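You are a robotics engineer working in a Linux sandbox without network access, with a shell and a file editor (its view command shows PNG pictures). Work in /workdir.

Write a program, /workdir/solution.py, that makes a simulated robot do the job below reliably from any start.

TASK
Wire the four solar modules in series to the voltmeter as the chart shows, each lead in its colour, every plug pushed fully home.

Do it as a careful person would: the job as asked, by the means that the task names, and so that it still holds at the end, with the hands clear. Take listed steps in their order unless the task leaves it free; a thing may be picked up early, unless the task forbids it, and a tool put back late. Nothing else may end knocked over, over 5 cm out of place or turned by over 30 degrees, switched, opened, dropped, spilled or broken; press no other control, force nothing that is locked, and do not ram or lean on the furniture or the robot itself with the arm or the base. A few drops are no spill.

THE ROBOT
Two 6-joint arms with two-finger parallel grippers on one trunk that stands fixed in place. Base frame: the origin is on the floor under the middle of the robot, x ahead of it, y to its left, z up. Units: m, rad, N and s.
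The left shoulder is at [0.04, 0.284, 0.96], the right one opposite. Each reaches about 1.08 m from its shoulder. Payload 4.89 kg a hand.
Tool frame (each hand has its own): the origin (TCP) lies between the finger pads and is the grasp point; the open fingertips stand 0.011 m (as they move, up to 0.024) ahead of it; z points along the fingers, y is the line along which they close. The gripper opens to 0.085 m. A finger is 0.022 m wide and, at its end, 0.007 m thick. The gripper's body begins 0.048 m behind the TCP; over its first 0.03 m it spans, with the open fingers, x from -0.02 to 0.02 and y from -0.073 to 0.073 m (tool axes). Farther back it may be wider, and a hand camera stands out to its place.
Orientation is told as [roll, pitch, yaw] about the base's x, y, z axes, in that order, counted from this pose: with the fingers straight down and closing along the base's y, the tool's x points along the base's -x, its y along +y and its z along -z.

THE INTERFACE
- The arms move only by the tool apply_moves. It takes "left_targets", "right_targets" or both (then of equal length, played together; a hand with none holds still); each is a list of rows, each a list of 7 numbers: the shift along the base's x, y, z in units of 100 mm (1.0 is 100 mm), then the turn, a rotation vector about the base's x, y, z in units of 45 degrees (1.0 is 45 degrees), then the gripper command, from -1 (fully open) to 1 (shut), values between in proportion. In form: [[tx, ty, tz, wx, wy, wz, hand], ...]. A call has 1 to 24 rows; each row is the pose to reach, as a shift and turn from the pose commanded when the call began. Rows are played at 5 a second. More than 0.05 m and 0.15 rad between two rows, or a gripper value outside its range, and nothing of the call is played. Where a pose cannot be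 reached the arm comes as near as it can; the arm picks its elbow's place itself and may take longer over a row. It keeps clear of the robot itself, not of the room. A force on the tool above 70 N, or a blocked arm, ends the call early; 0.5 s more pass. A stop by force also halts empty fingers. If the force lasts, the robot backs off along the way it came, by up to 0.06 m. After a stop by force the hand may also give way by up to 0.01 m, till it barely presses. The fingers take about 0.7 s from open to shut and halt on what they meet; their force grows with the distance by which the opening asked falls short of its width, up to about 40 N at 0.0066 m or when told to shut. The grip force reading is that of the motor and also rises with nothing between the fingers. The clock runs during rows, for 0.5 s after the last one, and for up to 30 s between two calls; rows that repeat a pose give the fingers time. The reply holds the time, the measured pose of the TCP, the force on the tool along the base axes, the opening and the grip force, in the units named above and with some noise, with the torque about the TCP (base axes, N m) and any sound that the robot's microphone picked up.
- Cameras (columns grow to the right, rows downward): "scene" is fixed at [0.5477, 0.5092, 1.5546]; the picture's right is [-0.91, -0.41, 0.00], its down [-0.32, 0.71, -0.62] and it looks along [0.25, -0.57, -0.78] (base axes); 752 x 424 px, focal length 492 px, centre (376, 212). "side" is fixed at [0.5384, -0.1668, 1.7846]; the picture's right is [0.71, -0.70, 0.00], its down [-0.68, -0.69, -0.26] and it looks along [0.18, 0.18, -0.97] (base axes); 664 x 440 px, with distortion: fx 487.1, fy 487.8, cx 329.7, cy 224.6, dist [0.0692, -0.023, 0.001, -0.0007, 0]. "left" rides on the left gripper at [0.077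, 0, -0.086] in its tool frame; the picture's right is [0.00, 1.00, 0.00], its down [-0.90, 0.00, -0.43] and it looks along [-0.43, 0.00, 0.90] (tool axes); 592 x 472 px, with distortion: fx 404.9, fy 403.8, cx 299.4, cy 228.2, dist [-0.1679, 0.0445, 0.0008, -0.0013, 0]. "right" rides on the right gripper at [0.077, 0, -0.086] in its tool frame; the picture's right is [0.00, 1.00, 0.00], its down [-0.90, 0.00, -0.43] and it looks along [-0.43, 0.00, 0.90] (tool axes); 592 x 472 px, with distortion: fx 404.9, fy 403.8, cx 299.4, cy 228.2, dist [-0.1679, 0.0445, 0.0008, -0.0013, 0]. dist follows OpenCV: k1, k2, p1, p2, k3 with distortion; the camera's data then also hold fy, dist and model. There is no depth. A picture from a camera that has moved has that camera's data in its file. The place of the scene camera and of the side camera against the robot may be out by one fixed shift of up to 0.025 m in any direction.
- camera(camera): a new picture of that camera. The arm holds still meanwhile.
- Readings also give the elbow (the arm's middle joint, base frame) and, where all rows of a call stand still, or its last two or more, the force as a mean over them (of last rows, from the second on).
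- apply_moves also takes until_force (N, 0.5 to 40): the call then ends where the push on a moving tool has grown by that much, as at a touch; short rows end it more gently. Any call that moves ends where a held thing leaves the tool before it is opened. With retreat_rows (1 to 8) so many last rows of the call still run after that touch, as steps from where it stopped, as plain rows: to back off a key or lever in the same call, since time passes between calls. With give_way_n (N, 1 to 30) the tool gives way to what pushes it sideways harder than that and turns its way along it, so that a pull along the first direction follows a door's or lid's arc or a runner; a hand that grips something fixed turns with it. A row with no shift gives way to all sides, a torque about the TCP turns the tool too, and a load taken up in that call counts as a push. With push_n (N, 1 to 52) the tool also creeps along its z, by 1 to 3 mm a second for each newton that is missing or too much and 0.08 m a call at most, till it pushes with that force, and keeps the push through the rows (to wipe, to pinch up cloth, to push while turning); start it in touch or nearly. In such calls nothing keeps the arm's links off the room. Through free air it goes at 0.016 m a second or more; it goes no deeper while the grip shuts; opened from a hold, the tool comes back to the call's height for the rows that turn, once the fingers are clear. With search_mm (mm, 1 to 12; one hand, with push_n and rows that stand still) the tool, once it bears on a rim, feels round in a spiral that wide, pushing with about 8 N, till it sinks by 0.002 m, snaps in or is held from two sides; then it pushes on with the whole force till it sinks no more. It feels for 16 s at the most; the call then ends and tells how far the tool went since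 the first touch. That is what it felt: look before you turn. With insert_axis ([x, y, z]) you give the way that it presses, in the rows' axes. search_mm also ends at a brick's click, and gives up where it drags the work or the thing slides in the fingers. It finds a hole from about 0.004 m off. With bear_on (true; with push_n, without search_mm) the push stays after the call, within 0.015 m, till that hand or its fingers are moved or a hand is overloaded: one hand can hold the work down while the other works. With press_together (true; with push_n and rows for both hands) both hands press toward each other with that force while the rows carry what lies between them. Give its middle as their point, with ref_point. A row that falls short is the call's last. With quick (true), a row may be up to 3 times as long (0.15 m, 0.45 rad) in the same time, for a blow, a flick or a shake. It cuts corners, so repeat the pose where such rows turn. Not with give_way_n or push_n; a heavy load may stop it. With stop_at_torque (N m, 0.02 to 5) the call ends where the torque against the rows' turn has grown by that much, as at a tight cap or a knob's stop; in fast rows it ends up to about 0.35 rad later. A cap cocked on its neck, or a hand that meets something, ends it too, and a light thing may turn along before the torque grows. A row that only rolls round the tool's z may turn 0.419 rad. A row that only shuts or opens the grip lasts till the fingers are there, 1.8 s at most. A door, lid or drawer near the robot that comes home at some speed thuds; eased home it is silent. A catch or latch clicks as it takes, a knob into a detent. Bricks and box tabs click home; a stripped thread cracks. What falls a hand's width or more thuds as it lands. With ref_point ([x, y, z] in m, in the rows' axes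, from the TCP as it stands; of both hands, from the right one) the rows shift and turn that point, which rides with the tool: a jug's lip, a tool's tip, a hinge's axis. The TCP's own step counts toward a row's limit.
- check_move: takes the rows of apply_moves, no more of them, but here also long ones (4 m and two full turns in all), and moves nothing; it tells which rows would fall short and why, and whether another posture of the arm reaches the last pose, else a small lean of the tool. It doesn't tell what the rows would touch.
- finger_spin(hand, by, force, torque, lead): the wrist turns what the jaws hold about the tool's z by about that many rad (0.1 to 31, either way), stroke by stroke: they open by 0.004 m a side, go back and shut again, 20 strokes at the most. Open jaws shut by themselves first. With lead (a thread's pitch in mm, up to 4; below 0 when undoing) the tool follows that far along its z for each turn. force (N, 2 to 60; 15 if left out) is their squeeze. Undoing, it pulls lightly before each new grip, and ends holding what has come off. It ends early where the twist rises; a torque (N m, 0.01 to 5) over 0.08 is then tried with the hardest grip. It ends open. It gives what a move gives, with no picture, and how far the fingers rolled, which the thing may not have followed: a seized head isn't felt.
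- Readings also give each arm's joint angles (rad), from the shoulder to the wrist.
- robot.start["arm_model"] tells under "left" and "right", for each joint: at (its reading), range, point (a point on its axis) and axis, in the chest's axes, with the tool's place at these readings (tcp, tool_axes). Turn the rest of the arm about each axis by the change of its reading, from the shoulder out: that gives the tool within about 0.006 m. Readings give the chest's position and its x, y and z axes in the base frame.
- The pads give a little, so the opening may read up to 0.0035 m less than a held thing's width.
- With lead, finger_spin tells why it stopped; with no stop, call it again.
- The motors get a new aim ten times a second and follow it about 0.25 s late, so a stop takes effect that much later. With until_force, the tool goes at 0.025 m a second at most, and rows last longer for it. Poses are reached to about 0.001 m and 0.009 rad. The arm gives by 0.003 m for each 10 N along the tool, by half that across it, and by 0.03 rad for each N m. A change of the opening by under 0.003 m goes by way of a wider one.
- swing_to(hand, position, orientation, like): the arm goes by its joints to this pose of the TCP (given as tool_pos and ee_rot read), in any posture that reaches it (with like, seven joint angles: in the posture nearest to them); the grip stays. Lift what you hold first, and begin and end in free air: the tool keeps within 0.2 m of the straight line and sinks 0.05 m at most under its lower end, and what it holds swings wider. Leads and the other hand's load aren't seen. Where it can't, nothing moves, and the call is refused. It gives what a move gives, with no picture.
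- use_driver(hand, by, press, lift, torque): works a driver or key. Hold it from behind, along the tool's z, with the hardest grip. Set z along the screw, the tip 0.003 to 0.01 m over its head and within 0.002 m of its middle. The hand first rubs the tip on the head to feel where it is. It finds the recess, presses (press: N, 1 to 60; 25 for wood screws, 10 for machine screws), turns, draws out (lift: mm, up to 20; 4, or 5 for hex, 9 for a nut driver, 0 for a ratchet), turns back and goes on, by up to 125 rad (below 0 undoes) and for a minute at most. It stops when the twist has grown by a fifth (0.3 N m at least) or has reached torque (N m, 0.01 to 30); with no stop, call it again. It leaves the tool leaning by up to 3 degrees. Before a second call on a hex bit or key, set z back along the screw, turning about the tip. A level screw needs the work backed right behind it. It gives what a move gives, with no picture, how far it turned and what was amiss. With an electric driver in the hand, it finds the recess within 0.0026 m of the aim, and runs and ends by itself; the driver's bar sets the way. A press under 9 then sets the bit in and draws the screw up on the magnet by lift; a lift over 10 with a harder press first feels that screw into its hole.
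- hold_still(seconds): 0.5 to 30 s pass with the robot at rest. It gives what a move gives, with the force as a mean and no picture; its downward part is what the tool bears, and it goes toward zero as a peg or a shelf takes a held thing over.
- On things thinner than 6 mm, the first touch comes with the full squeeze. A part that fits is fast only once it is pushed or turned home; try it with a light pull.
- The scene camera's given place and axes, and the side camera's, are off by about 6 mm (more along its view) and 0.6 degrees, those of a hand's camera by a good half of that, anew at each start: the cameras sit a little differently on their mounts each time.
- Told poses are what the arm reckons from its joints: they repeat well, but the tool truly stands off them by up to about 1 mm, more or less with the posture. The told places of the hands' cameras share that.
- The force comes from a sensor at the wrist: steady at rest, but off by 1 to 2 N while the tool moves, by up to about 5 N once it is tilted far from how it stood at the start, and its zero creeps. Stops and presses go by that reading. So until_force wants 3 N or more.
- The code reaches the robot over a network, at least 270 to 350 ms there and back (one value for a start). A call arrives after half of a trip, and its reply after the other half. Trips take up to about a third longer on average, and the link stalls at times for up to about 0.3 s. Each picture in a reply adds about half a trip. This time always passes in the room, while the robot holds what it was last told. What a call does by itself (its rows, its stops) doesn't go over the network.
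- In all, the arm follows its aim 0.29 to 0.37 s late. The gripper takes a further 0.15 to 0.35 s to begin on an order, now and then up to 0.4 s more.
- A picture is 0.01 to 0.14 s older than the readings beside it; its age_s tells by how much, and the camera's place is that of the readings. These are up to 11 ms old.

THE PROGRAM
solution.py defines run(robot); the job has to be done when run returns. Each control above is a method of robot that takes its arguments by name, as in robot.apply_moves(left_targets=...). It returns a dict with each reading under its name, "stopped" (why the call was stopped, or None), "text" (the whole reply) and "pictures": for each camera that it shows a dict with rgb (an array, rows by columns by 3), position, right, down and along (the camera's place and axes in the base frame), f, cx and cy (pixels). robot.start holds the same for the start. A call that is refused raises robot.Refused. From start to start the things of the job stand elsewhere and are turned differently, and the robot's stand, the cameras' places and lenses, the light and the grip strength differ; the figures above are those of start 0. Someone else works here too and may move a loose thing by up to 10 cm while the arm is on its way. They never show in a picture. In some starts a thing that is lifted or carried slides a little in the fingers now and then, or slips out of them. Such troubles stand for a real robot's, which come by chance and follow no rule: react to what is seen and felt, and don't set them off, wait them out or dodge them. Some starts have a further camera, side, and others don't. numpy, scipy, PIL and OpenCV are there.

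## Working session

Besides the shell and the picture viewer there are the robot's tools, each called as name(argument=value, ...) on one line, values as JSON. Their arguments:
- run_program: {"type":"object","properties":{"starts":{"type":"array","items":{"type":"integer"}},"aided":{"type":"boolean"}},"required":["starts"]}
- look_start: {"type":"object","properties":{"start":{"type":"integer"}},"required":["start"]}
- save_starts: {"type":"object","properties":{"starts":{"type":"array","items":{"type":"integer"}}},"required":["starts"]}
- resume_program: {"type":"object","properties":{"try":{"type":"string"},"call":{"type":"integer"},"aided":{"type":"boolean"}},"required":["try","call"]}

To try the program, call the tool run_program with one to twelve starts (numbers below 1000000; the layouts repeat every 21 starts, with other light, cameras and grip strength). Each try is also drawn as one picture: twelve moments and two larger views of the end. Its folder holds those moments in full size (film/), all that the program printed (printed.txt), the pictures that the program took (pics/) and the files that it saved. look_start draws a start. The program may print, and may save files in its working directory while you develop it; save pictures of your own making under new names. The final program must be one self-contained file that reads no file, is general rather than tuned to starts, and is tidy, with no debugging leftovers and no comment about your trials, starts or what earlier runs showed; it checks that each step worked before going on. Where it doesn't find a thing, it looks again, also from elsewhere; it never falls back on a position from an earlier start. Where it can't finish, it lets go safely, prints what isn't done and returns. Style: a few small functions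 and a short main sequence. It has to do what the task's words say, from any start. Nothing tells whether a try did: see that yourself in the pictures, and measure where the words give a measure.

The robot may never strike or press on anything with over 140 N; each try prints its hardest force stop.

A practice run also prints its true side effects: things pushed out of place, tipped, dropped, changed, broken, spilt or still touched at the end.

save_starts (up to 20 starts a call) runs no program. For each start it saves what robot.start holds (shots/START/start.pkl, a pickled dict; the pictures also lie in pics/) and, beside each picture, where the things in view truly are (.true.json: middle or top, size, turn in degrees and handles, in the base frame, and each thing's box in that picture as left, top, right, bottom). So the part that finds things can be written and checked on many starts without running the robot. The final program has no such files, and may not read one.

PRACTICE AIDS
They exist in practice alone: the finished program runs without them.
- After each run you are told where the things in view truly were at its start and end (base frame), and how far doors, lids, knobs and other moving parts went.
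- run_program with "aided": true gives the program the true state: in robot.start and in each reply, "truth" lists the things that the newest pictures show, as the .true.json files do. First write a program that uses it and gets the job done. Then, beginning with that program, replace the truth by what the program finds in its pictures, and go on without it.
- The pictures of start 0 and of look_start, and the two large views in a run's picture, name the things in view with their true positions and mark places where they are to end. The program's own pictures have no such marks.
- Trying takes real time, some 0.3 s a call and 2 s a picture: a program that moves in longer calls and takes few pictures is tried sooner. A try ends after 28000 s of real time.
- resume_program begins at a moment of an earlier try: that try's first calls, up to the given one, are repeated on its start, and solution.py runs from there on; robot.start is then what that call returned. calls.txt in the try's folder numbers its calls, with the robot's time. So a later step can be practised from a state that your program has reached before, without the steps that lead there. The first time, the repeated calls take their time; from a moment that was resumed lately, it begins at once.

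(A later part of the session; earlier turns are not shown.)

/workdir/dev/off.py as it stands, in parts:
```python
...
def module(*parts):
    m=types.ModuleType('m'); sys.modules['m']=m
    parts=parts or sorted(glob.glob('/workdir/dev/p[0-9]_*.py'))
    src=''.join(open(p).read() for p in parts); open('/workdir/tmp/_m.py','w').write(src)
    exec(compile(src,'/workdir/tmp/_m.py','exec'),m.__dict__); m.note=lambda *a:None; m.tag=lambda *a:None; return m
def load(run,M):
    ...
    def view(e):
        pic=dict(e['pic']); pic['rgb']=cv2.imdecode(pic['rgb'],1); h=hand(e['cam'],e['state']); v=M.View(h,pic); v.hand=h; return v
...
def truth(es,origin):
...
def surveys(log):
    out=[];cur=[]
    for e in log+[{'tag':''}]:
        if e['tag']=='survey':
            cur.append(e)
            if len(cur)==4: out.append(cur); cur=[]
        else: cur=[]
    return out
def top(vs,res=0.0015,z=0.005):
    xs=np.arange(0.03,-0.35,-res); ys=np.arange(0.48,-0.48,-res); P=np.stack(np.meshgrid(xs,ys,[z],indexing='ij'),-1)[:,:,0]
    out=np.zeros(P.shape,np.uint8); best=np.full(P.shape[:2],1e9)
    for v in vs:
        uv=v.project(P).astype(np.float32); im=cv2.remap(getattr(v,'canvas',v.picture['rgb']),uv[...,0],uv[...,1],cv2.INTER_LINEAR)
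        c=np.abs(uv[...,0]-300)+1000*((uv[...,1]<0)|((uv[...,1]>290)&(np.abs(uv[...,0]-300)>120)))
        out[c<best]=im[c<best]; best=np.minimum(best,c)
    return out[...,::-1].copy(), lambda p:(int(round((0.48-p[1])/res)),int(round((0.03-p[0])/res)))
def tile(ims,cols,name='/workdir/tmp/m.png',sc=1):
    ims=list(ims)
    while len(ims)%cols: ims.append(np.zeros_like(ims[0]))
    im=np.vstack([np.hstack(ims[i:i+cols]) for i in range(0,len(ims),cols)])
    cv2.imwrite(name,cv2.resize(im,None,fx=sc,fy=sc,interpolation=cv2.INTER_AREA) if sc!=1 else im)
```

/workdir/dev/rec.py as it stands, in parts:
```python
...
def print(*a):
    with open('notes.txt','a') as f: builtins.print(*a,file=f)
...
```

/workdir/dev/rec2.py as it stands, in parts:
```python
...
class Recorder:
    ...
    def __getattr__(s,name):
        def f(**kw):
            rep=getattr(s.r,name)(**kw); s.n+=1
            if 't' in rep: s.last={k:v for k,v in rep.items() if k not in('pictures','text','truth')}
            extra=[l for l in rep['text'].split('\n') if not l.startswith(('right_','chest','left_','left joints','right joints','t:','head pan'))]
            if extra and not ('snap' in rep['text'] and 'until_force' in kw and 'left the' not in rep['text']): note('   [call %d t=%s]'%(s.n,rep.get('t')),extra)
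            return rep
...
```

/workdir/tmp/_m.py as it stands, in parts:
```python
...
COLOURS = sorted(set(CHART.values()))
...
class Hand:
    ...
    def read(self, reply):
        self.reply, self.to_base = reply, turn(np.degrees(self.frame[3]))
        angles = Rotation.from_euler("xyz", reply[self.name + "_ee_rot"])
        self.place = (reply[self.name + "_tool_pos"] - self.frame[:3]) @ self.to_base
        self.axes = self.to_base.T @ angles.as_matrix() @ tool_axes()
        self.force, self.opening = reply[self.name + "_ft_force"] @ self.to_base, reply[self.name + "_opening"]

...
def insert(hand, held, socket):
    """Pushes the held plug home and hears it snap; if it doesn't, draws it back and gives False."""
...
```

```bash
cd /workdir; cat > tmp/brief.py <<'E'
import sys,re
# condensed notes: one line per step, details only when unusual
for d in sys.argv[1:]:
    full=d.endswith('+'); d=d.rstrip('+'); print('==',d); txt=open('runs/'+d+'/notes.txt').read(); ok=[]
    for blk in re.split(r'^(?=STEP)',txt,flags=re.M)[1:]:
        L=blk.strip().split('\n'); head=re.sub(r'\.\d(?=[,\]])','',L[0].split('| true')[0]); head=re.sub(r' real \d+','',head); ex=[]
        for l in L[1:]:
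            l=re.sub(r' +',' ',l.strip())
            if l.startswith('way in') and (not l.startswith('way in 0 ') or not l.endswith('pin 0.0')): ex.append(re.sub(r'\[.*\]',lambda m:'c0=%d min=%d'%(eval(m.group(0))[12],min(eval(m.group(0)))),l))
            elif l.startswith('grip') and not 0.012<float(l.split()[1])<0.0142: ex.append(l)
            elif l.startswith('hover') and float(l.split()[-1])>0.1: ex.append(l)
            elif l.startswith('pairing') and float(l.strip(']').split()[-1])-float(l.replace('[',' ').split()[1])<15: ex.append(l)
            elif l.startswith('push') and l.endswith('False'): ex.append(l)
            elif l.startswith('aim') and 'touched' in blk: ex.append(l)
            elif l.startswith('[call') and 'push' in blk and 'False' not in blk and 'touched' not in blk and 'grown' in l: pass
            elif not l.startswith(('way in','grip','hover','pairing','push','aim','enter','left [','right [')): ex.append(l[:170])
        if ex or full or 'ASIDE' in head: print(head,*['\n      '+e for e in ex])
        else: ok.append(head.split()[1]+':'+head.split()[-1])
    print('   plain',*ok)
E
python tmp/brief.py 007_start1 007_start4 | cut -c1-200 | head -120
```

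```text
== 007_start1
STEP 2 call 62 red [-129, 133, 6] yaw -32 pitch -1  -> V+ ASIDE  
      left at red [-79.8, 59.7, 6.5] yaw 0 pitch 0 0.0127
STEP 7 call 154 red [-118, 85, 6] yaw -53 pitch 0  -> V+ ASIDE  
      left at red [-125.2, 79.8, 6.5] yaw 0 pitch 0 0.0127
STEP 8 call 170 red [-122, 78, 6] yaw -47 pitch 0  -> V+ ASIDE  
      [call 177 t=450.2] ['stopped in row 19 (right hand): the held thing left the tool; the commanded pose is now the measured one'] 
      left at red [-137.7, -160.7, 6.5] yaw 0 pitch 0 0.0
STEP 9 call 185 red [-21, -58, 6] yaw -46 pitch -2  -> V+ ASIDE  
      [call 189 t=481.9] ["stopped in row 3 (right hand): the force on the tool changed by as much as was asked; the commanded pose now lies on the row's line, as far along as  
      grip 0.0257 [-0.4 0.7 27.8] [-1.8 -0.5 1.6]
STEP 10 call 198 red [-22, -58, 7] yaw -48 pitch 0  -> V+ ASIDE  
      [call 202 t=514.8] ["stopped in row 3 (right hand): the force on the tool changed by as much as was asked; the commanded pose now lies on the row's line, as far along as  
      grip 0.0265 [ 0. 0.6 27.7] [-0.4 -0.2 0.3]
STEP 11 call 211 red [-21, -58, 6] yaw -46 pitch -2  -> V+ ASIDE  
      [call 215 t=545.3] ["stopped in row 3 (right hand): the force on the tool changed by as much as was asked; the commanded pose now lies on the row's line, as far along as  
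      grip 0.0257 [ 0.5 0.2 28.4] [-0.2 -0.7 0.9]
STEP 12 call 224 red [-21, -58, 5] yaw -46 pitch -4  -> V+ ASIDE  
      [call 228 t=575.1] ["stopped in row 3 (right hand): the force on the tool changed by as much as was asked; the commanded pose now lies on the row's line, as far along as  
      grip 0.0259 [ 0.1 -0. 28. ] [-2.4 -0.4 2.4]
STEP 13 call 237 red [-21, -58, 6] yaw -47 pitch -2  -> V+ ASIDE  
      [call 241 t=604.0] ["stopped in row 3 (right hand): the force on the tool changed by as much as was asked; the commanded pose now lies on the row's line, as far along as  
      grip 0.0265 [ 0.1 0.2 28.3] [-1.3 -0.5 0.9]
STEP 14 call 250 red [-21, -58, 6] yaw -47 pitch -1  -> V+ ASIDE  
      [call 254 t=633.0] ["stopped in row 3 (right hand): the force on the tool changed by as much as was asked; the commanded pose now lies on the row's line, as far along as  
      grip 0.0259 [-0.2 0.1 28. ] [-2.1 -0.1 2.6]
STEP 15 call 263 red [-21, -58, 6] yaw -47 pitch 0  -> V+ ASIDE  
      [call 267 t=667.4] ["stopped in row 3 (right hand): the force on the tool changed by as much as was asked; the commanded pose now lies on the row's line, as far along as  
      grip 0.0257 [-0.5 0.4 28.7] [-1.7 -0.6 0.6]
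STEP 16 call 276 red [-21, -58, 5] yaw -46 pitch -4  -> V+ ASIDE  
      [call 280 t=701.8] ["stopped in row 3 (right hand): the force on the tool changed by as much as was asked; the commanded pose now lies on the row's line, as far along as  
      grip 0.0265 [ 0.2 0.4 28.3] [-0.1 -0.5 -0.1]
STEP 17 call 289 red [-21, -58, 6] yaw -48 pitch -0  -> V+ ASIDE  
      [call 293 t=735.5] ["stopped in row 3 (right hand): the force on the tool changed by as much as was asked; the commanded pose now lies on the row's line, as far along as  
      grip 0.0257 [ 0.7 0.8 28.5] [-1.2 -0.3 1.8]
STEP 18 call 302 red [-21, -58, 6] yaw -46 pitch -3  -> V+ ASIDE  
      [call 306 t=770.7] ["stopped in row 3 (right hand): the force on the tool changed by as much as was asked; the commanded pose now lies on the row's line, as far along as  
      grip 0.0259 [ 0.6 1. 28.1] [-1. -0.1 1.5]
STEP 19 call 315 red [-21, -58, 6] yaw -47 pitch -0  -> V+ ASIDE  
      [call 319 t=805.3] ["stopped in row 3 (right hand): the force on the tool changed by as much as was asked; the commanded pose now lies on the row's line, as far along as  
      grip 0.0265 [ 0.7 0.3 28.5] [-0. -1. 1.2]
STEP 20 call 328 red [-21, -58, 6] yaw -47 pitch -1  -> V+ ASIDE  
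      [call 332 t=837.5] ["stopped in row 3 (right hand): the force on the tool changed by as much as was asked; the commanded pose now lies on the row's line, as far along as  
      grip 0.0259 [ 0.1 -0.6 28.3] [ 0.4 -0.1 0.5]
STEP 21 call 341 red [-22, -58, 7] yaw -47 pitch -2  -> V+ ASIDE  
      [call 345 t=867.1] ["stopped in row 3 (right hand): the force on the tool changed by as much as was asked; the commanded pose now lies on the row's line, as far along as  
      grip 0.0259 [ 0.6 0.3 28.4] [-1.2 -0.3 1.6]
   plain 0:1+ 1:4- 3:1- 4:2+ 5:4+ 6:3-
== 007_start4
STEP 1 call 43 black [-105, -261, 3] yaw -32 pitch -1  -> 4-   
      !!WRONG yellow [-153.3, -84.8, 12.4] yaw -1 pitch 4 true yellow [-151.8, -86.9, 6.7] yaw -2 pitch -0
STEP 2 call 62 red [-158, 198, 6] yaw -47 pitch 1  -> V+ ASIDE  
      left at red [-139.3, 210.3, 6.5] yaw 0 pitch 0 0.0128
STEP 3 call 78 red [-129, 199, 6] yaw -33 pitch 0  -> V+ ASIDE  
      left at red [-124.6, 210.4, 6.5] yaw 0 pitch 0 0.0128
STEP 4 call 94 red [-117, 205, 6] yaw -18 pitch 1  -> V+ ASIDE  
      left at red [-124.8, 209.8, 6.5] yaw 0 pitch 0 0.0128 
      !!WRONG yellow [-152.7, -84.8, 11.6] yaw 1 pitch 5 true yellow [-151.8, -86.9, 6.7] yaw -2 pitch -0
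STEP 5 call 110 red [-118, 204, 7] yaw -17 pitch 1  -> V+ ASIDE  
      left at red [-125.3, 210.2, 6.5] yaw 0 pitch 0 0.0128
STEP 6 call 126 red [-120, 205, 7] yaw -15 pitch 0  -> V+ ASIDE  
      left at red [-124.9, 210.0, 6.5] yaw 0 pitch 0 0.0128
STEP 7 call 142 red [-117, 204, 6] yaw -18 pitch -2  -> V+ ASIDE  
      left at red [-109.6, 209.8, 6.5] yaw 0 pitch 0 0.0128 
      !!WRONG yellow [-153.2, -84.9, 11.9] yaw -0 pitch 4 true yellow [-151.8, -86.9, 6.7] yaw -2 pitch -0
STEP 8 call 158 red [-102, 203, 7] yaw -14 pitch 0  -> V+ ASIDE  
      left at red [-94.8, 210.4, 6.5] yaw 0 pitch 0 0.0128
STEP 9 call 174 red [-90, 208, 6] yaw -7 pitch 0  -> V+ ASIDE  
      left at red [-95.0, 210.2, 6.5] yaw 0 pitch 0 0.0128
STEP 10 call 190 red [-89, 206, 7] yaw -9 pitch -1  -> V+ ASIDE  
      left at red [-94.9, 210.1, 6.5] yaw 0 pitch 0 0.0128
STEP 11 call 206 red [-89, 207, 6] yaw -8 pitch -1  -> V+ ASIDE  
      left at red [-94.6, 210.1, 6.5] yaw 0 pitch 0 0.0128
STEP 12 call 222 red [-91, 207, 7] yaw -7 pitch -3  -> V+ ASIDE  
      left at red [-95.1, 209.8, 6.5] yaw 0 pitch 0 0.0128
STEP 13 call 238 red [-91, 207, 7] yaw -7 pitch -1  -> V+ ASIDE  
      left at red [-94.7, 210.0, 6.5] yaw 0 pitch 0 0.0128
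STEP 14 call 254 red [-91, 207, 7] yaw -8 pitch -1  -> V+ ASIDE  
      left at red [-94.8, 209.9, 6.5] yaw 0 pitch 0 0.0128 
      !!WRONG yellow [-153.0, -84.9, 11.3] yaw 0 pitch 5 true yellow [-151.8, -86.9, 6.7] yaw -2 pitch -0
STEP 15 call 270 red [-89, 205, 6] yaw -10 pitch 0  -> V+ ASIDE  
      left at red [-95.0, 210.0, 6.5] yaw 0 pitch 0 0.0132
STEP 16 call 286 red [-89, 206, 7] yaw -8 pitch -1  -> V+ ASIDE  
      left at red [-94.8, 210.1, 6.5] yaw 0 pitch 0 0.0128 
      !!WRONG yellow [-153.5, -84.6, 12.2] yaw -0 pitch 4 true yellow [-151.8, -86.9, 6.7] yaw -2 pitch -0
STEP 17 call 302 red [-88, 205, 7] yaw -11 pitch -1  -> V+ ASIDE  
      left at red [-94.7, 210.1, 6.5] yaw 0 pitch 0 0.0128
STEP 18 call 318 red [-90, 206, 6] yaw -8 pitch -2  -> V+ ASIDE  
      left at red [-95.3, 210.3, 6.5] yaw 0 pitch 0 0.0128
STEP 19 call 334 red [-91, 207, 7] yaw -8 pitch 0  -> V+ ASIDE  
      left at red [-94.4, 210.1, 6.5] yaw 0 pitch 0 0.0128 
      !!WRONG yellow [-153.7, -84.4, 12.1] yaw 2 pitch 6 true yellow [-151.8, -86.9, 6.7] yaw -2 pitch -0
STEP 20 call 350 red [-90, 208, 6] yaw -7 pitch -1  -> V+ ASIDE  
      left at red [-95.6, 210.0, 6.5] yaw 0 pitch 0 0.0128
STEP 21 call 366 red [-89, 206, 7] yaw -9 pitch -1  -> V+ ASIDE  
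      left at red [-95.0, 210.4, 6.5] yaw 0 pitch 0 0.0132
   plain 0:1+
```

```bash
cd /workdir && sed -i "s/l=re.sub(r' +',' ',l.strip())/l=re.sub(r' +',' ',l.strip()); l=re.sub(r'the force on the tool changed by as much as was asked.*?\"','touch',l); l=re.sub(r'; the commanded pose.*?one','',l)/" tmp/brief.py; python tmp/brief.py 007_start{2,5,8,12,14,15,16,18} | cut -c1-200 | head -190
```

```text
== 007_start2
STEP 2 call 62 red [-222, 119, 5] yaw -69 pitch 3  -> V+ ASIDE  
      left at red [-79.3, 340.7, 6.5] yaw 0 pitch 0 0.0131
STEP 5 call 116 black [-176, -207, 4] yaw 51 pitch 1  -> V- ASIDE  
      way in 0 c0=0 min=0 pin 1.1 
      left at black [-79.8, -390.1, 6.5] yaw 0 pitch 0 0.0127
STEP 6 call 133 yellow [-122, -187, 6] yaw -15 pitch -1  -> 4+   
      pairing [37.4 50.8]
STEP 11 call 230 black [-74, -390, 4] yaw -32 pitch -10  -> V-   
      aim 0.0127 [-1.7 1.1 -0.5] true-off [-1.7 -0.8 2.7] tip [-2. -0.8 7.3] yaw 0 pitch 8 
      [call 242 t=618.5] ["stopped in row 12 (right hand): touch] 
      touched [ 2. 0. -0.] [-3.1 1.1 -0.2] 
      [call 243 t=628.0] ['the right tool went since the first touch: [0.0123, 0.0001, -0.0052]', 'stopped in row 1 (right hand): it sank and bears again, or is held from two s 
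      [call 244 t=630.1] ["stopped in row 6 (right hand): touch] 
      push [15.3 0.5 -4.9] [-2. 1.4 1.8] False 
      left at black [-80.6, -419.9, 6.5] yaw 0 pitch 0 0.0127
   plain 0:1+ 1:4- 3:1- 4:2+ 7:3- 8:2- 9:3+ 10:V+ 12:V- 13:None
== 007_start5
   plain 0:1+ 1:4- 2:1- 3:2+ 4:4+ 5:3- 6:3+ 7:2- 8:V+ 9:V- 10:None
== 007_start8
STEP 0 call 24 red [-43, 316, 6] yaw 25 pitch -13  -> 1+   
      aim 0.0131 [ 0.5 -0.5 -1.4] true-off [-0.5 0.9 -0. ] tip [-1.3 0.9 7.4] yaw 0 pitch 13 
      [call 33 t=67.5] ["stopped in row 12 (left hand): touch] 
      touched [ 1.3 0.1 -1.1] [-0.5 -0.2 -1. ] 
      [call 34 t=77.4] ['the left tool went since the first touch: [0.0103, -0.0008, -0.0044]', 'stopped in row 1 (left hand): it sank and bears again, or is held from two side 
      [call 35 t=79.5] ["stopped in row 6 (left hand): touch] 
      push [11.9 -0.5 -5.1] [-1.1 0.4 1.2] False 
      [call 38 t=87.4] ["stopped in row 8 (left hand): touch] 
      left at red [-79.8, 299.9, 6.5] yaw 0 pitch 0 0.0128
STEP 3 call 84 yellow [-41, 107, 7] yaw -5 pitch -3  -> 1-   
      !!WRONG yellow [-145.9, 79.4, 11.4] yaw -17 pitch 4 true yellow [-137.6, 79.3, 6.3] yaw -19 pitch -0
STEP 6 call 141 yellow [-84, -80, 6] yaw 23 pitch -0  -> 3-   
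      !!WRONG red [-81.7, 387.6, 6.3] yaw 21 pitch -13 true red [-82.6, 385.8, 6.3] yaw 17 pitch 0
   plain 1:1+ 2:4- 4:2+ 5:4+ 7:3+ 8:2- 9:V+ 10:V- 11:None
== 007_start12
STEP 0 call 24 red [-62, 272, 6] yaw -23 pitch -0  -> 1+   
      [call 30 t=60.2] ['stopped in row 7 (left hand): the held thing left the tool'] 
      left at red [-63.4, 271.8, 6.5] yaw 0 pitch 0 0.0
   plain 1:1+ 2:4- 3:1- 4:2+ 5:4+ 6:3- 7:2- 8:3+ 9:V+ 10:V- 11:None
== 007_start14
STEP 5 call 119 yellow [-20, 21, 10] yaw -57 pitch -11  -> 3-   
      [call 123 t=323.1] ["stopped in row 3 (left hand): touch] 
      grip 0.0257 [-1.2 -0.5 28.3] [-4.1 -1.7 2.4]
STEP 6 call 132 yellow [-21, 22, 10] yaw -57 pitch -10  -> 3-   
      [call 136 t=356.4] ["stopped in row 3 (left hand): touch] 
      grip 0.0257 [-1. -0.3 27.8] [-1.7 0.2 0.5]
STEP 7 call 145 yellow [-21, 21, 10] yaw -58 pitch -8  -> 3-   
      [call 149 t=391.5] ["stopped in row 3 (left hand): touch] 
      grip 0.0259 [-1.1 -0.4 26.1] [-3. 0. 0.5]
STEP 8 call 158 yellow [-21, 21, 11] yaw -60 pitch -6  -> 3-   
      [call 162 t=427.0] ["stopped in row 3 (left hand): touch] 
      grip 0.0251 [-0.7 -0.3 26. ] [-2.6 -1.5 1.4]
STEP 9 call 171 yellow [-21, 22, 10] yaw -58 pitch -9  -> 3-   
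      [call 175 t=459.4] ["stopped in row 3 (left hand): touch] 
      grip 0.0257 [-0.9 0.3 25.9] [-4. -1. 1.9]
STEP 10 call 184 yellow [-21, 21, 10] yaw -57 pitch -11  -> 3-   
      [call 187 t=491.7] ['stops so far: 1, the hardest at 70 N', 'stopped in row 5 (left hand): the force on the tool passed its limit at 70 N (the readings are from after the 
      [call 188 t=493.2] ['stops so far: 1, the hardest at 70 N', "stopped in row 3 (left hand): touch] 
      grip 0.0259 [ 0. 0.9 58. ] [-0.4 0. 0.7] 
      [call 190 t=495.0] ['stops so far: 1, the hardest at 70 N'] 
      [call 191 t=497.3] ['stops so far: 1, the hardest at 70 N'] 
      [call 192 t=500.4] ['stops so far: 1, the hardest at 70 N'] 
      [call 195 t=504.2] ['stops so far: 1, the hardest at 70 N']
STEP 11 call 197 yellow [-21, 22, 10] yaw -57 pitch -11  -> 3-   
      [call 198 t=522.3] ['stops so far: 1, the hardest at 70 N'] 
      [call 200 t=525.9] ['stops so far: 1, the hardest at 70 N'] 
      [call 201 t=527.4] ['stops so far: 1, the hardest at 70 N', "stopped in row 3 (left hand): touch] 
      grip 0.0259 [-1.5 -0.7 28.2] [-3.1 -0.8 1.2] 
      [call 203 t=529.2] ['stops so far: 1, the hardest at 70 N'] 
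      [call 204 t=531.5] ['stops so far: 1, the hardest at 70 N'] 
      [call 205 t=534.6] ['stops so far: 1, the hardest at 70 N'] 
      [call 208 t=538.5] ['stops so far: 1, the hardest at 70 N']
STEP 12 call 210 yellow [-21, 22, 10] yaw -59 pitch -9  -> 3-   
      [call 211 t=558.2] ['stops so far: 1, the hardest at 70 N'] 
      [call 213 t=561.1] ['stops so far: 2, the hardest at 70 N', 'stopped in row 5 (left hand): the force on the tool passed its limit at 70 N (the readings are from after the 
      [call 214 t=562.5] ['stops so far: 2, the hardest at 70 N', "stopped in row 3 (left hand): touch] 
      grip 0.0259 [-0.8 0.9 53.8] [-2.9 -1.2 0.2] 
      [call 216 t=564.4] ['stops so far: 2, the hardest at 70 N'] 
      [call 217 t=566.6] ['stops so far: 2, the hardest at 70 N'] 
      [call 218 t=569.7] ['stops so far: 2, the hardest at 70 N'] 
      [call 221 t=573.6] ['stops so far: 2, the hardest at 70 N']
STEP 13 call 223 yellow [-21, 22, 10] yaw -58 pitch -7  -> 3-   
      [call 224 t=590.3] ['stops so far: 2, the hardest at 70 N'] 
      [call 226 t=593.3] ['stops so far: 2, the hardest at 70 N'] 
      [call 227 t=594.8] ['stops so far: 2, the hardest at 70 N', "stopped in row 3 (left hand): touch] 
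      grip 0.0259 [-1.4 0.1 26. ] [-2.7 -0.8 0.6] 
      [call 229 t=596.6] ['stops so far: 2, the hardest at 70 N'] 
      [call 230 t=598.9] ['stops so far: 2, the hardest at 70 N'] 
      [call 231 t=602.0] ['stops so far: 2, the hardest at 70 N'] 
      [call 234 t=605.7] ['stops so far: 2, the hardest at 70 N']
STEP 14 call 236 yellow [-21, 21, 10] yaw -57 pitch -11  -> 3-   
      [call 237 t=620.6] ['stops so far: 2, the hardest at 70 N'] 
      [call 239 t=624.7] ['stops so far: 2, the hardest at 70 N'] 
      [call 240 t=626.1] ['stops so far: 2, the hardest at 70 N', "stopped in row 3 (left hand): touch] 
      grip 0.0257 [-1.5 -0.3 27.4] [-4.1 -0.5 1.9] 
      [call 242 t=627.9] ['stops so far: 2, the hardest at 70 N'] 
      [call 243 t=630.2] ['stops so far: 2, the hardest at 70 N'] 
      [call 244 t=633.2] ['stops so far: 2, the hardest at 70 N'] 
      [call 247 t=637.0] ['stops so far: 2, the hardest at 70 N']
STEP 15 call 249 yellow [-21, 22, 10] yaw -58 pitch -9  -> 3-   
      [call 250 t=652.2] ['stops so far: 2, the hardest at 70 N'] 
      [call 252 t=655.4] ['stops so far: 2, the hardest at 70 N'] 
      [call 253 t=656.9] ['stops so far: 2, the hardest at 70 N', "stopped in row 3 (left hand): touch] 
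      grip 0.0259 [-1.3 -0.1 26.8] [-3.3 -1.7 1.1] 
      [call 255 t=658.6] ['stops so far: 2, the hardest at 70 N'] 
      [call 256 t=660.8] ['stops so far: 2, the hardest at 70 N'] 
      [call 257 t=663.8] ['stops so far: 2, the hardest at 70 N'] 
      [call 260 t=667.6] ['stops so far: 2, the hardest at 70 N']
STEP 16 call 262 yellow [-21, 22, 10] yaw -58 pitch -11  -> 3-   
      [call 263 t=682.5] ['stops so far: 2, the hardest at 70 N'] 
      [call 265 t=686.0] ['stops so far: 3, the hardest at 70 N', 'stopped in row 6 (left hand): the force on the tool passed its limit at 70 N (the readings are from after the 
      [call 266 t=687.6] ['stops so far: 3, the hardest at 70 N', "stopped in row 3 (left hand): touch] 
      grip 0.0259 [-2.1 -0.2 27.4] [-1.2 -1.2 -0.4] 
      [call 268 t=689.5] ['stops so far: 3, the hardest at 70 N'] 
      [call 269 t=691.7] ['stops so far: 3, the hardest at 70 N'] 
      [call 270 t=694.8] ['stops so far: 3, the hardest at 70 N'] 
      [call 273 t=698.8] ['stops so far: 3, the hardest at 70 N']
STEP 17 call 275 yellow [-21, 21, 11] yaw -59 pitch -8  -> 3-   
      [call 276 t=719.5] ['stops so far: 3, the hardest at 70 N'] 
      [call 278 t=722.6] ['stops so far: 3, the hardest at 70 N'] 
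      [call 279 t=724.1] ['stops so far: 3, the hardest at 70 N', "stopped in row 3 (left hand): touch] 
      grip 0.0257 [-1.3 0.3 27.2] [-2.3 -1.1 -1.3] 
      [call 281 t=725.9] ['stops so far: 3, the hardest at 70 N'] 
      [call 282 t=728.1] ['stops so far: 3, the hardest at 70 N'] 
      [call 283 t=731.1] ['stops so far: 3, the hardest at 70 N'] 
      [call 286 t=735.1] ['stops so far: 3, the hardest at 70 N']
STEP 18 call 288 yellow [-21, 22, 10] yaw -58 pitch -9  -> 3-   
      [call 289 t=755.4] ['stops so far: 3, the hardest at 70 N'] 
      [call 291 t=758.4] ['stops so far: 3, the hardest at 70 N'] 
      [call 292 t=759.8] ['stops so far: 3, the hardest at 70 N', "stopped in row 3 (left hand): touch] 
      grip 0.0259 [-0.7 -0.1 27. ] [-3.3 1. -0.1] 
      [call 294 t=761.6] ['stops so far: 3, the hardest at 70 N'] 
      [call 295 t=763.8] ['stops so far: 3, the hardest at 70 N'] 
      [call 296 t=766.8] ['stops so far: 3, the hardest at 70 N'] 
      [call 299 t=770.5] ['stops so far: 3, the hardest at 70 N'] 
      !!WRONG red [-104.4, 366.3, 7.4] yaw 26 pitch -13 true red [-104.5, 365.4, 6.3] yaw 24 pitch 0
STEP 19 call 301 yellow [-21, 22, 10] yaw -58 pitch -9  -> 3-   
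      [call 302 t=789.0] ['stops so far: 3, the hardest at 70 N'] 
      [call 304 t=792.0] ['stops so far: 3, the hardest at 70 N'] 
      [call 305 t=793.5] ['stops so far: 3, the hardest at 70 N', "stopped in row 3 (left hand): touch] 
      grip 0.0259 [-0.9 0.1 26.4] [-2.3 0.1 -0.5] 
      [call 307 t=795.2] ['stops so far: 3, the hardest at 70 N'] 
      [call 308 t=797.5] ['stops so far: 3, the hardest at 70 N'] 
      [call 309 t=800.5] ['stops so far: 3, the hardest at 70 N'] 
      [call 312 t=804.2] ['stops so far: 3, the hardest at 70 N']
STEP 20 call 314 yellow [-21, 22, 10] yaw -56 pitch -11  -> 3-   
      [call 315 t=824.3] ['stops so far: 3, the hardest at 70 N'] 
      [call 317 t=827.5] ['stops so far: 3, the hardest at 70 N'] 
      [call 318 t=829.0] ['stops so far: 3, the hardest at 70 N', "stopped in row 3 (left hand): touch] 
      grip 0.0265 [-1.4 0.4 28.8] [-6. 1.1 2.9] 
      [call 320 t=830.8] ['stops so far: 3, the hardest at 70 N'] 
      [call 321 t=833.0] ['stops so far: 3, the hardest at 70 N'] 
      [call 322 t=836.0] ['stops so far: 3, the hardest at 70 N'] 
      [call 325 t=839.8] ['stops so far: 3, the hardest at 70 N']
STEP 21 call 327 yellow [-21, 22, 10] yaw -55 pitch -14  -> 3-   
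      [call 328 t=859.6] ['stops so far: 3, the hardest at 70 N'] 
      [call 330 t=863.1] ['stops so far: 4, the hardest at 70 N', 'stopped in row 6 (left hand): the force on the tool passed its limit at 70 N (the readings are from after the 
      [call 331 t=864.6] ['stops so far: 4, the hardest at 70 N', "stopped in row 3 (left hand): touch] 
      grip 0.0259 [-2. -0.4 27.7] [-4.7 -1.6 1.9] 
      [call 333 t=866.6] ['stops so far: 4, the hardest at 70 N'] 
      [call 334 t=868.8] ['stops so far: 4, the hardest at 70 N']
   plain 0:1+ 1:4- 2:1- 3:2+ 4:4+
== 007_start15
STEP 1 call 43 black [-51, -303, 4] yaw -6 pitch -10  -> 4-   
      aim 0.0132 [-0.5 -0.3 0.5] true-off [-1.5 0.3 2. ] tip [-2. 0.3 7.7] yaw 0 pitch 10 
      [call 52 t=114.9] ["stopped in row 11 (right hand): touch] 
      touched [ 1.6 0.1 -0.1] [-1.4 0.4 0.4] 
      [call 53 t=130.2] ['the right tool went since the first touch: [0.0122, -0.0006, -0.0047]', 'stopped in row 1 (right hand): it sank and bears again, or is held from two s
STEP 4 call 101 black [-40, -223, 3] yaw -8 pitch -7  -> V- ASIDE  
      left at black [-80.5, -340.0, 6.5] yaw 0 pitch 0 0.0129
STEP 6 call 136 yellow [-163, 12, 6] yaw 60 pitch 4  -> 3-   
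      way in 0 c0=0 min=0 pin 0.4
   plain 0:1+ 2:1- 3:2+ 5:4+ 7:3+ 8:2- 9:V+ 10:V- 11:None
== 007_start16
STEP 2 call 62 red [-147, 145, 5] yaw -37 pitch 0  -> V+ ASIDE  
      way in 0 c0=0 min=0 pin 0.4 
      left at red [-95.1, 339.5, 6.5] yaw 0 pitch 0 0.0128
STEP 3 call 78 yellow [-50, 125, 6] yaw -3 pitch -2  -> 2- ASIDE  
      way in -30 c0=2 min=1 pin 0.0 
      left at yellow [-80.1, 100.5, 6.5] yaw 0 pitch 0 0.0128
STEP 6 call 133 black [-87, -222, 4] yaw -3 pitch -2  -> V- ASIDE  
      left at black [-79.8, -340.5, 6.5] yaw 0 pitch 0 0.0128
STEP 11 call 225 red [-93, 319, 11] yaw 63 pitch -19  -> V+   
      [call 237 t=616.8] ["stopped in row 9 (left hand): touch] 
      push [12.1 -1.1 -1.1] [-0.4 -2.2 0.7] False 
      [call 241 t=629.8] ["stopped in row 7 (left hand): touch] 
      left at red [-94.8, 339.5, 6.5] yaw 0 pitch 0 0.0128
STEP 13 call 270 black [-73, -341, 5] yaw -29 pitch -8  -> V-   
      [call 282 t=742.2] ["stopped in row 9 (right hand): touch] 
      push [12.2 0.3 1.5] [-4. 0.3 2.1] False 
```

```bash
cd /workdir && export OMP_NUM_THREADS=1 OPENBLAS_NUM_THREADS=1; sed -i "s/'t:','head pan'))\]/'t:','head pan','stops so'))]/" dev/rec2.py; python tmp/brief.py 007_start18 | cut -c1-150 | awk 'NR<50'; cat > tmp/seq.py <<'E'
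import sys; sys.path.insert(0,'dev')
from off import *
M=module(); ims=[]
for a in sys.argv[1:]:
    d,r=a.split(':'); log,org,view=load('runs/'+d,M); S=surveys(log)
    for i in eval('np.r_[%s]'%r.replace('..',':')):
        if i>=len(S): continue
        im,px=top([view(e) for e in S[i]],z=0.01); cv2.putText(im,'%s %d'%(d,i),(5,245),0,.5,(0,0,0),1); ims.append(im)
tile(ims,3)
E
python tmp/seq.py 007_start14:2..6 007_start18:0..8 007_start2:1..4
```

```text
== 007_start18
STEP 2 call 62 red [-120, 232, 5] yaw 38 pitch -2  -> V+ ASIDE  
      left at red [-169.9, 340.0, 6.5] yaw 0 pitch 0 0.0128 
      [call 73 t=175.6] ['left hand out of reach, approached as far as the arm can: row 2 (row 2: the arm would meet the other arm; short by 0.014 m a
      [call 76 t=177.7] ['right hand out of reach, approached as far as the arm can: row 1 (row 1: the arm would meet the other arm; short by 0.04 m a
      missing ['red', 'yellow'] 
      [call 79 t=186.5] ['right hand out of reach, approached as far as the arm can: row 1 (row 1: the arm would meet the other arm; short by 0.037 m 
      pairing [124.5 129.5] 
      missing ['red'] 
      missing ['red'] 
      !!WRONG black [-272.8, 200.6, 8.4] yaw -73 pitch 9 true yellow [-159.6, 300.7, 6.3] yaw 19 pitch 0 
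      !!WRONG black [-269.4, 214.3, 47.7] yaw -82 pitch 4 true yellow [-159.6, 300.7, 6.3] yaw 19 pitch 0 
      !!WRONG yellow [-75.6, -21.8, 18.8] yaw 30 pitch 2 true yellow [-70.3, -30.9, 6.3] yaw 29 pitch 0 
      !!WRONG yellow [-157.7, -162.2, 31.1] yaw 21 pitch -16 true yellow [-145.7, -148.0, 6.3] yaw 14 pitch 0 
      !!PAIR yellow [-107.3, 98.2, 6.0] yaw -21 pitch -1 yellow [-157.7, -162.2, 31.1] yaw 21 pitch -16 
      !!WRONG yellow [-149.5, -152.0, 14.2] yaw 18 pitch -5 true yellow [-145.7, -148.0, 6.3] yaw 14 pitch 0
STEP 3 call 90 black [-272, 200, 8] yaw -73 pitch 9  -> 4-   
      [call 91 t=224.4] ['right hand out of reach, approached as far as the arm can: row 17 (row 17: the arm would meet the other arm; short by 0.029 
      hover black [-272.8, 200.6, 8.4] yaw -73 pitch 9 1.0 
      missing ['black'] 
      [call 99 t=246.0] ['left hand out of reach, approached as far as the arm can: row 5 (row 5: joint 3 at its end (1 is at the shoulder); short by 
      missing ['black'] 
      missing ['black']
STEP 4 call 110 yellow [-159, 301, 8] yaw 20 pitch 4  -> 1- ASIDE  
      way in 0 c0=0 min=0 pin 1.0 
      left at yellow [-154.8, 220.0, 6.5] yaw 0 pitch 0 0.0132 
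      missing ['black'] 
      [call 128 t=305.1] ['left hand out of reach, approached as far as the arm can: row 5 (row 5: joint 3 at its end (1 is at the shoulder); short by
      missing ['black'] 
      missing ['black'] 
      !!WRONG red [-115.6, 300.4, 6.2] yaw 36 pitch 7 true red [-116.1, 300.8, 8.2] yaw 34 pitch -7
STEP 5 call 139 red [-115, 300, 6] yaw 36 pitch 7  -> V+ ASIDE  
      [call 146 t=337.2] ['right hand out of reach, approached as far as the arm can: row 5 (row 5: the arm would meet the other arm; short by 0.016 m
      [call 147 t=338.6] ['right hand out of reach, approached as far as the arm can: row 2 (row 2: the arm would meet the other arm; short by 0.006 m
      left at red [-156.4, 330.5, 6.5] yaw 0 pitch 0 0.0132 
      [call 149 t=341.3] ['right hand out of reach, approached as far as the arm can: row 1 (row 1: the arm would meet the other arm; short by 0.03 m 
      [call 150 t=343.1] ['left hand out of reach, approached as far as the arm can: row 1 (row 1: the arm would meet the other arm; short by 0.01 m a
      pairing [124.2 124.6] 
      !!WRONG black [-66.9, -372.0, 40.8] yaw -4 pitch -24 true black [-51.8, -377.9, 6.3] yaw -2 pitch -0 
      !!WRONG yellow [-110.8, 103.4, 15.0] yaw -21 pitch -11 true yellow [-108.6, 98.2, 6.3] yaw -17 pitch -0 
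      !!WRONG yellow [-86.0, -58.0, 49.2] yaw 36 pitch -17 true yellow [-70.3, -30.9, 6.3] yaw 29 pitch 0 
      !!PAIR yellow [-110.8, 103.4, 15.0] yaw -21 pitch -11 yellow [-86.0, -58.0, 49.2] yaw 36 pitch -17 
      !!WRONG yellow [-113.1, 49.7, 22.1] yaw 29 pitch 3 true yellow [-108.3, 40.1, 6.3] yaw 28 pitch 0
STEP 6 call 155 red [-15, 284, 42] yaw 0 pitch 0 ('1+', False) -> 1+   
      [call 160 t=377.5] ['heard: pop'] 
      missing ['black'] 
      [call 175 t=413.7] ['left hand out of reach, approached as far as the arm can: row 5 (row 5: joint 3 at its end (1 is at the shoulder); short by
      missing ['black'] 
      missing ['black']
```

View /workdir/tmp/m.png

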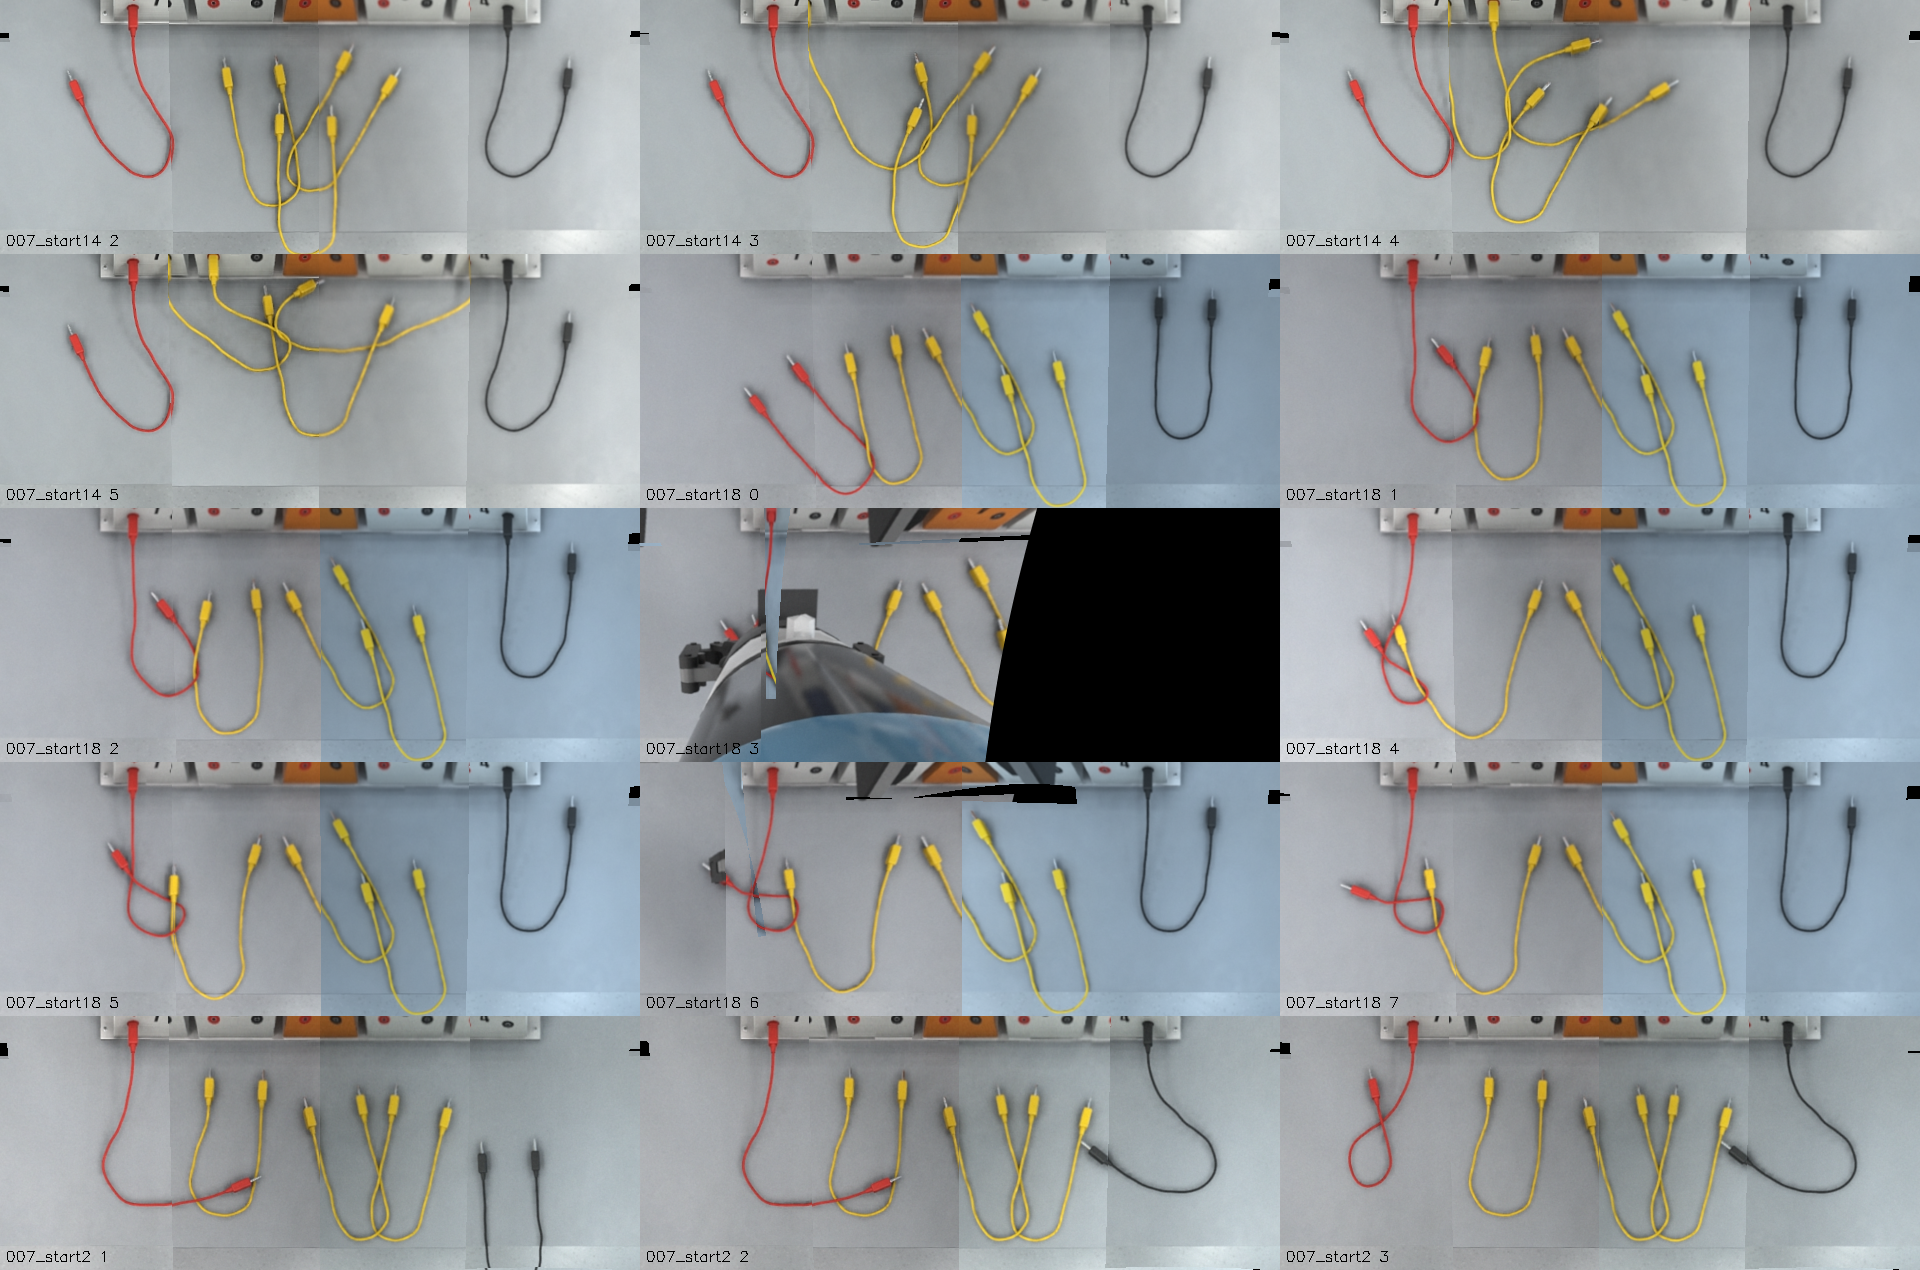

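```bash
cd /workdir && export OMP_NUM_THREADS=1 OPENBLAS_NUM_THREADS=1; cat > tmp/ins.py <<'E'
import sys,re,glob,numpy as np
np.set_printoptions(precision=1,suppress=True,linewidth=150)
R=[]
for d in sorted(sum([glob.glob('runs/'+a) for a in sys.argv[1:]],[])):
    for blk in re.split(r'^(?=STEP)',open(d+'/notes.txt').read(),flags=re.M)[1:]:
        m=re.search(r'true-off \[(.*?)\] tip \[(.*?)\] yaw (\S+) pitch (\S+)',blk); p=re.search(r'push \[(.*?)\] \[(.*?)\] (\w+)',blk)
        if m and p:
            r=[*map(float,m[2].split()),float(m[4]),float(p[1].split()[0]),float(p[2].split()[0]),'touched' in blk,p[3]=='True']; R.append(r)
            if abs(r[3])>2 or not r[-1] or r[-2] or max(map(abs,r[:3]))>2.5: print(d[5:],blk.split()[1],np.array(r))
R=np.array(R); print(len(R)); print(np.percentile(R[R[:,-1]>0],[0,5,50,95,100],axis=0))
E
python tmp/ins.py '007*'
cat > tmp/pit.py <<'E'
import sys; sys.path.insert(0,'dev')
from off import *
M=module(); E=[]
for d in sorted(sum([glob.glob('runs/'+a) for a in sys.argv[1:]],[])):
    log,org,view=load(d,M); seen=set()
    for es in surveys(log):
        T=truth(es,org)
        for p in sum(es[-1].get('leads',[]),[]):
            if p['socket'] or not T: continue
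            t=min(T,key=lambda t:np.linalg.norm(t['place']-p['place'])); key=tuple(t['place'].round(3)); pitch=np.degrees(np.arcsin(p['axes'][2,0]))
            E.append([M.COLOURS.index(p['colour']),t['pitch'],pitch,t['place'][2]*1000,p['place'][2]*1000])
            if key not in seen and (abs(t['pitch'])>2 or t['place'][2]>0.0075): print(d[5:],p['colour'],(t['place'][:2]*1000).round(),t['yaw'],np.round(E[-1][1:],1))
            seen.add(key)
E=np.array(E)
for c in range(3): k=(E[:,0]==c)&(np.abs(E[:,1])<2); print(M.COLOURS[c],k.sum(),np.percentile(E[k][:,[2,4]],[0,2,16,50,84,98,100],axis=0).T.round(1).tolist())
E
python tmp/pit.py '007*'
```

```text
007_start15 1 [-2.   0.3  7.7 10.  22.  -4.1  1.   1. ]
007_start15 10 [-0.6  0.7 -1.7 -5.  21.4 -2.   0.   1. ]
007_start16 11 [-0.3  1.4  3.2  9.  12.1 -0.4  0.   0. ]
007_start16 13 [-0.1 -0.1 -1.8 -6.  12.2 -4.   0.   0. ]
007_start16 14 [-1.  -0.2  3.6  2.  20.1 -3.   1.   1. ]
007_start18 9 [ 0.1  0.5  1.5  3.  18.2 -1.5  0.   1. ]
007_start18 13 [ 1.1  0.3 -2.  -6.  12.1 -2.2  1.   0. ]
007_start18 14 [-50.8 -19.2   3.2   2.   19.8  -1.7   1.    1. ]
007_start2 4 [ 0.5  0.1  2.5  4.  18.4 -1.8  0.   1. ]
007_start2 10 [-0.  -0.1 -0.8 -3.  18.9 -1.4  0.   1. ]
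007_start2 11 [-2.  -0.8  7.3  8.  15.3 -2.   1.   0. ]
007_start5 9 [ 1.2  0.6  1.4  3.  16.8 -1.7  0.   1. ]
007_start8 0 [-1.3  0.9  7.4 13.  11.9 -1.1  1.   0. ]
88
[[-50.8 -19.2  -1.7  -5.   16.5  -6.    0.    1. ]
 [ -1.   -1.5  -0.3  -1.   17.2  -5.2   0.    1. ]
 [  0.3  -0.1   0.2   0.   18.1  -2.7   0.    1. ]
 [  1.2   1.1   1.5   2.   20.5  -0.8   0.    1. ]
 [  1.7   1.6   7.7  10.   22.    2.8   1.    1. ]]
007_start14 yellow [-37.  30.] -72.0 [-4.  -0.6  7.6  7.8]
007_start14 yellow [-21.  21.] -55.0 [-13.  -10.6   9.9  10.1]
007_start15 black [ -72. -341.] -30.0 [-6.  -5.1  8.1  4. ]
007_start16 red [-90. 342.] 33.0 [ -6.  -14.9   8.1   8.7]
007_start16 red [-90. 343.] 33.0 [ -6.  -10.6   8.1   8.1]
007_start16 red [-87. 342.] 46.0 [ -5.  -12.7   7.7   8.3]
007_start16 red [-93. 319.] 65.0 [-11.  -15.3   9.4   8. ]
007_start16 black [ -74. -341.] -29.0 [-6.  -5.8  8.1  5.3]
007_start16 red [-92. 343.] 40.0 [ 0.  -8.   8.7  8.9]
007_start16 black [ -76. -342.] -33.0 [ -8.  -10.3   8.2   6.1]
007_start18 red [-140.  360.] 52.0 [-4.  -7.   7.6  6.4]
007_start2 red [-79. 339.] 13.0 [ -4.  -10.5   7.6   7.8]
007_start2 black [ -75. -391.] -32.0 [-3.  -8.1  7.2  4.3]
black 144 [[-24.3, -10.8, -7.7, -4.9, -2.0, 0.5, 1.8], [1.7, 2.1, 3.1, 4.0, 4.5, 5.0, 40.8]]
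red 114 [[-13.4, -12.9, -8.8, -2.4, 0.3, 2.2, 3.3], [4.5, 5.1, 5.8, 6.7, 7.5, 8.4, 8.9]]
yellow 503 [[-16.7, -4.5, -2.5, -1.3, 0.1, 3.1, 6.2], [5.5, 5.9, 6.4, 7.0, 7.5, 9.3, 49.2]]
```

```bash
cd /workdir && export OMP_NUM_THREADS=1 OPENBLAS_NUM_THREADS=1; ls runs/007_start5/film | tail -4; python tmp/seq.py 007_start5:10 007_start12:11 007_start2:13 007_start16:1,2,3,4,5,6,7,11,13 007_start15:5,6,7
```

```text
08_317s.png
09_389s.png
10_498s.png
11_572s.png
```

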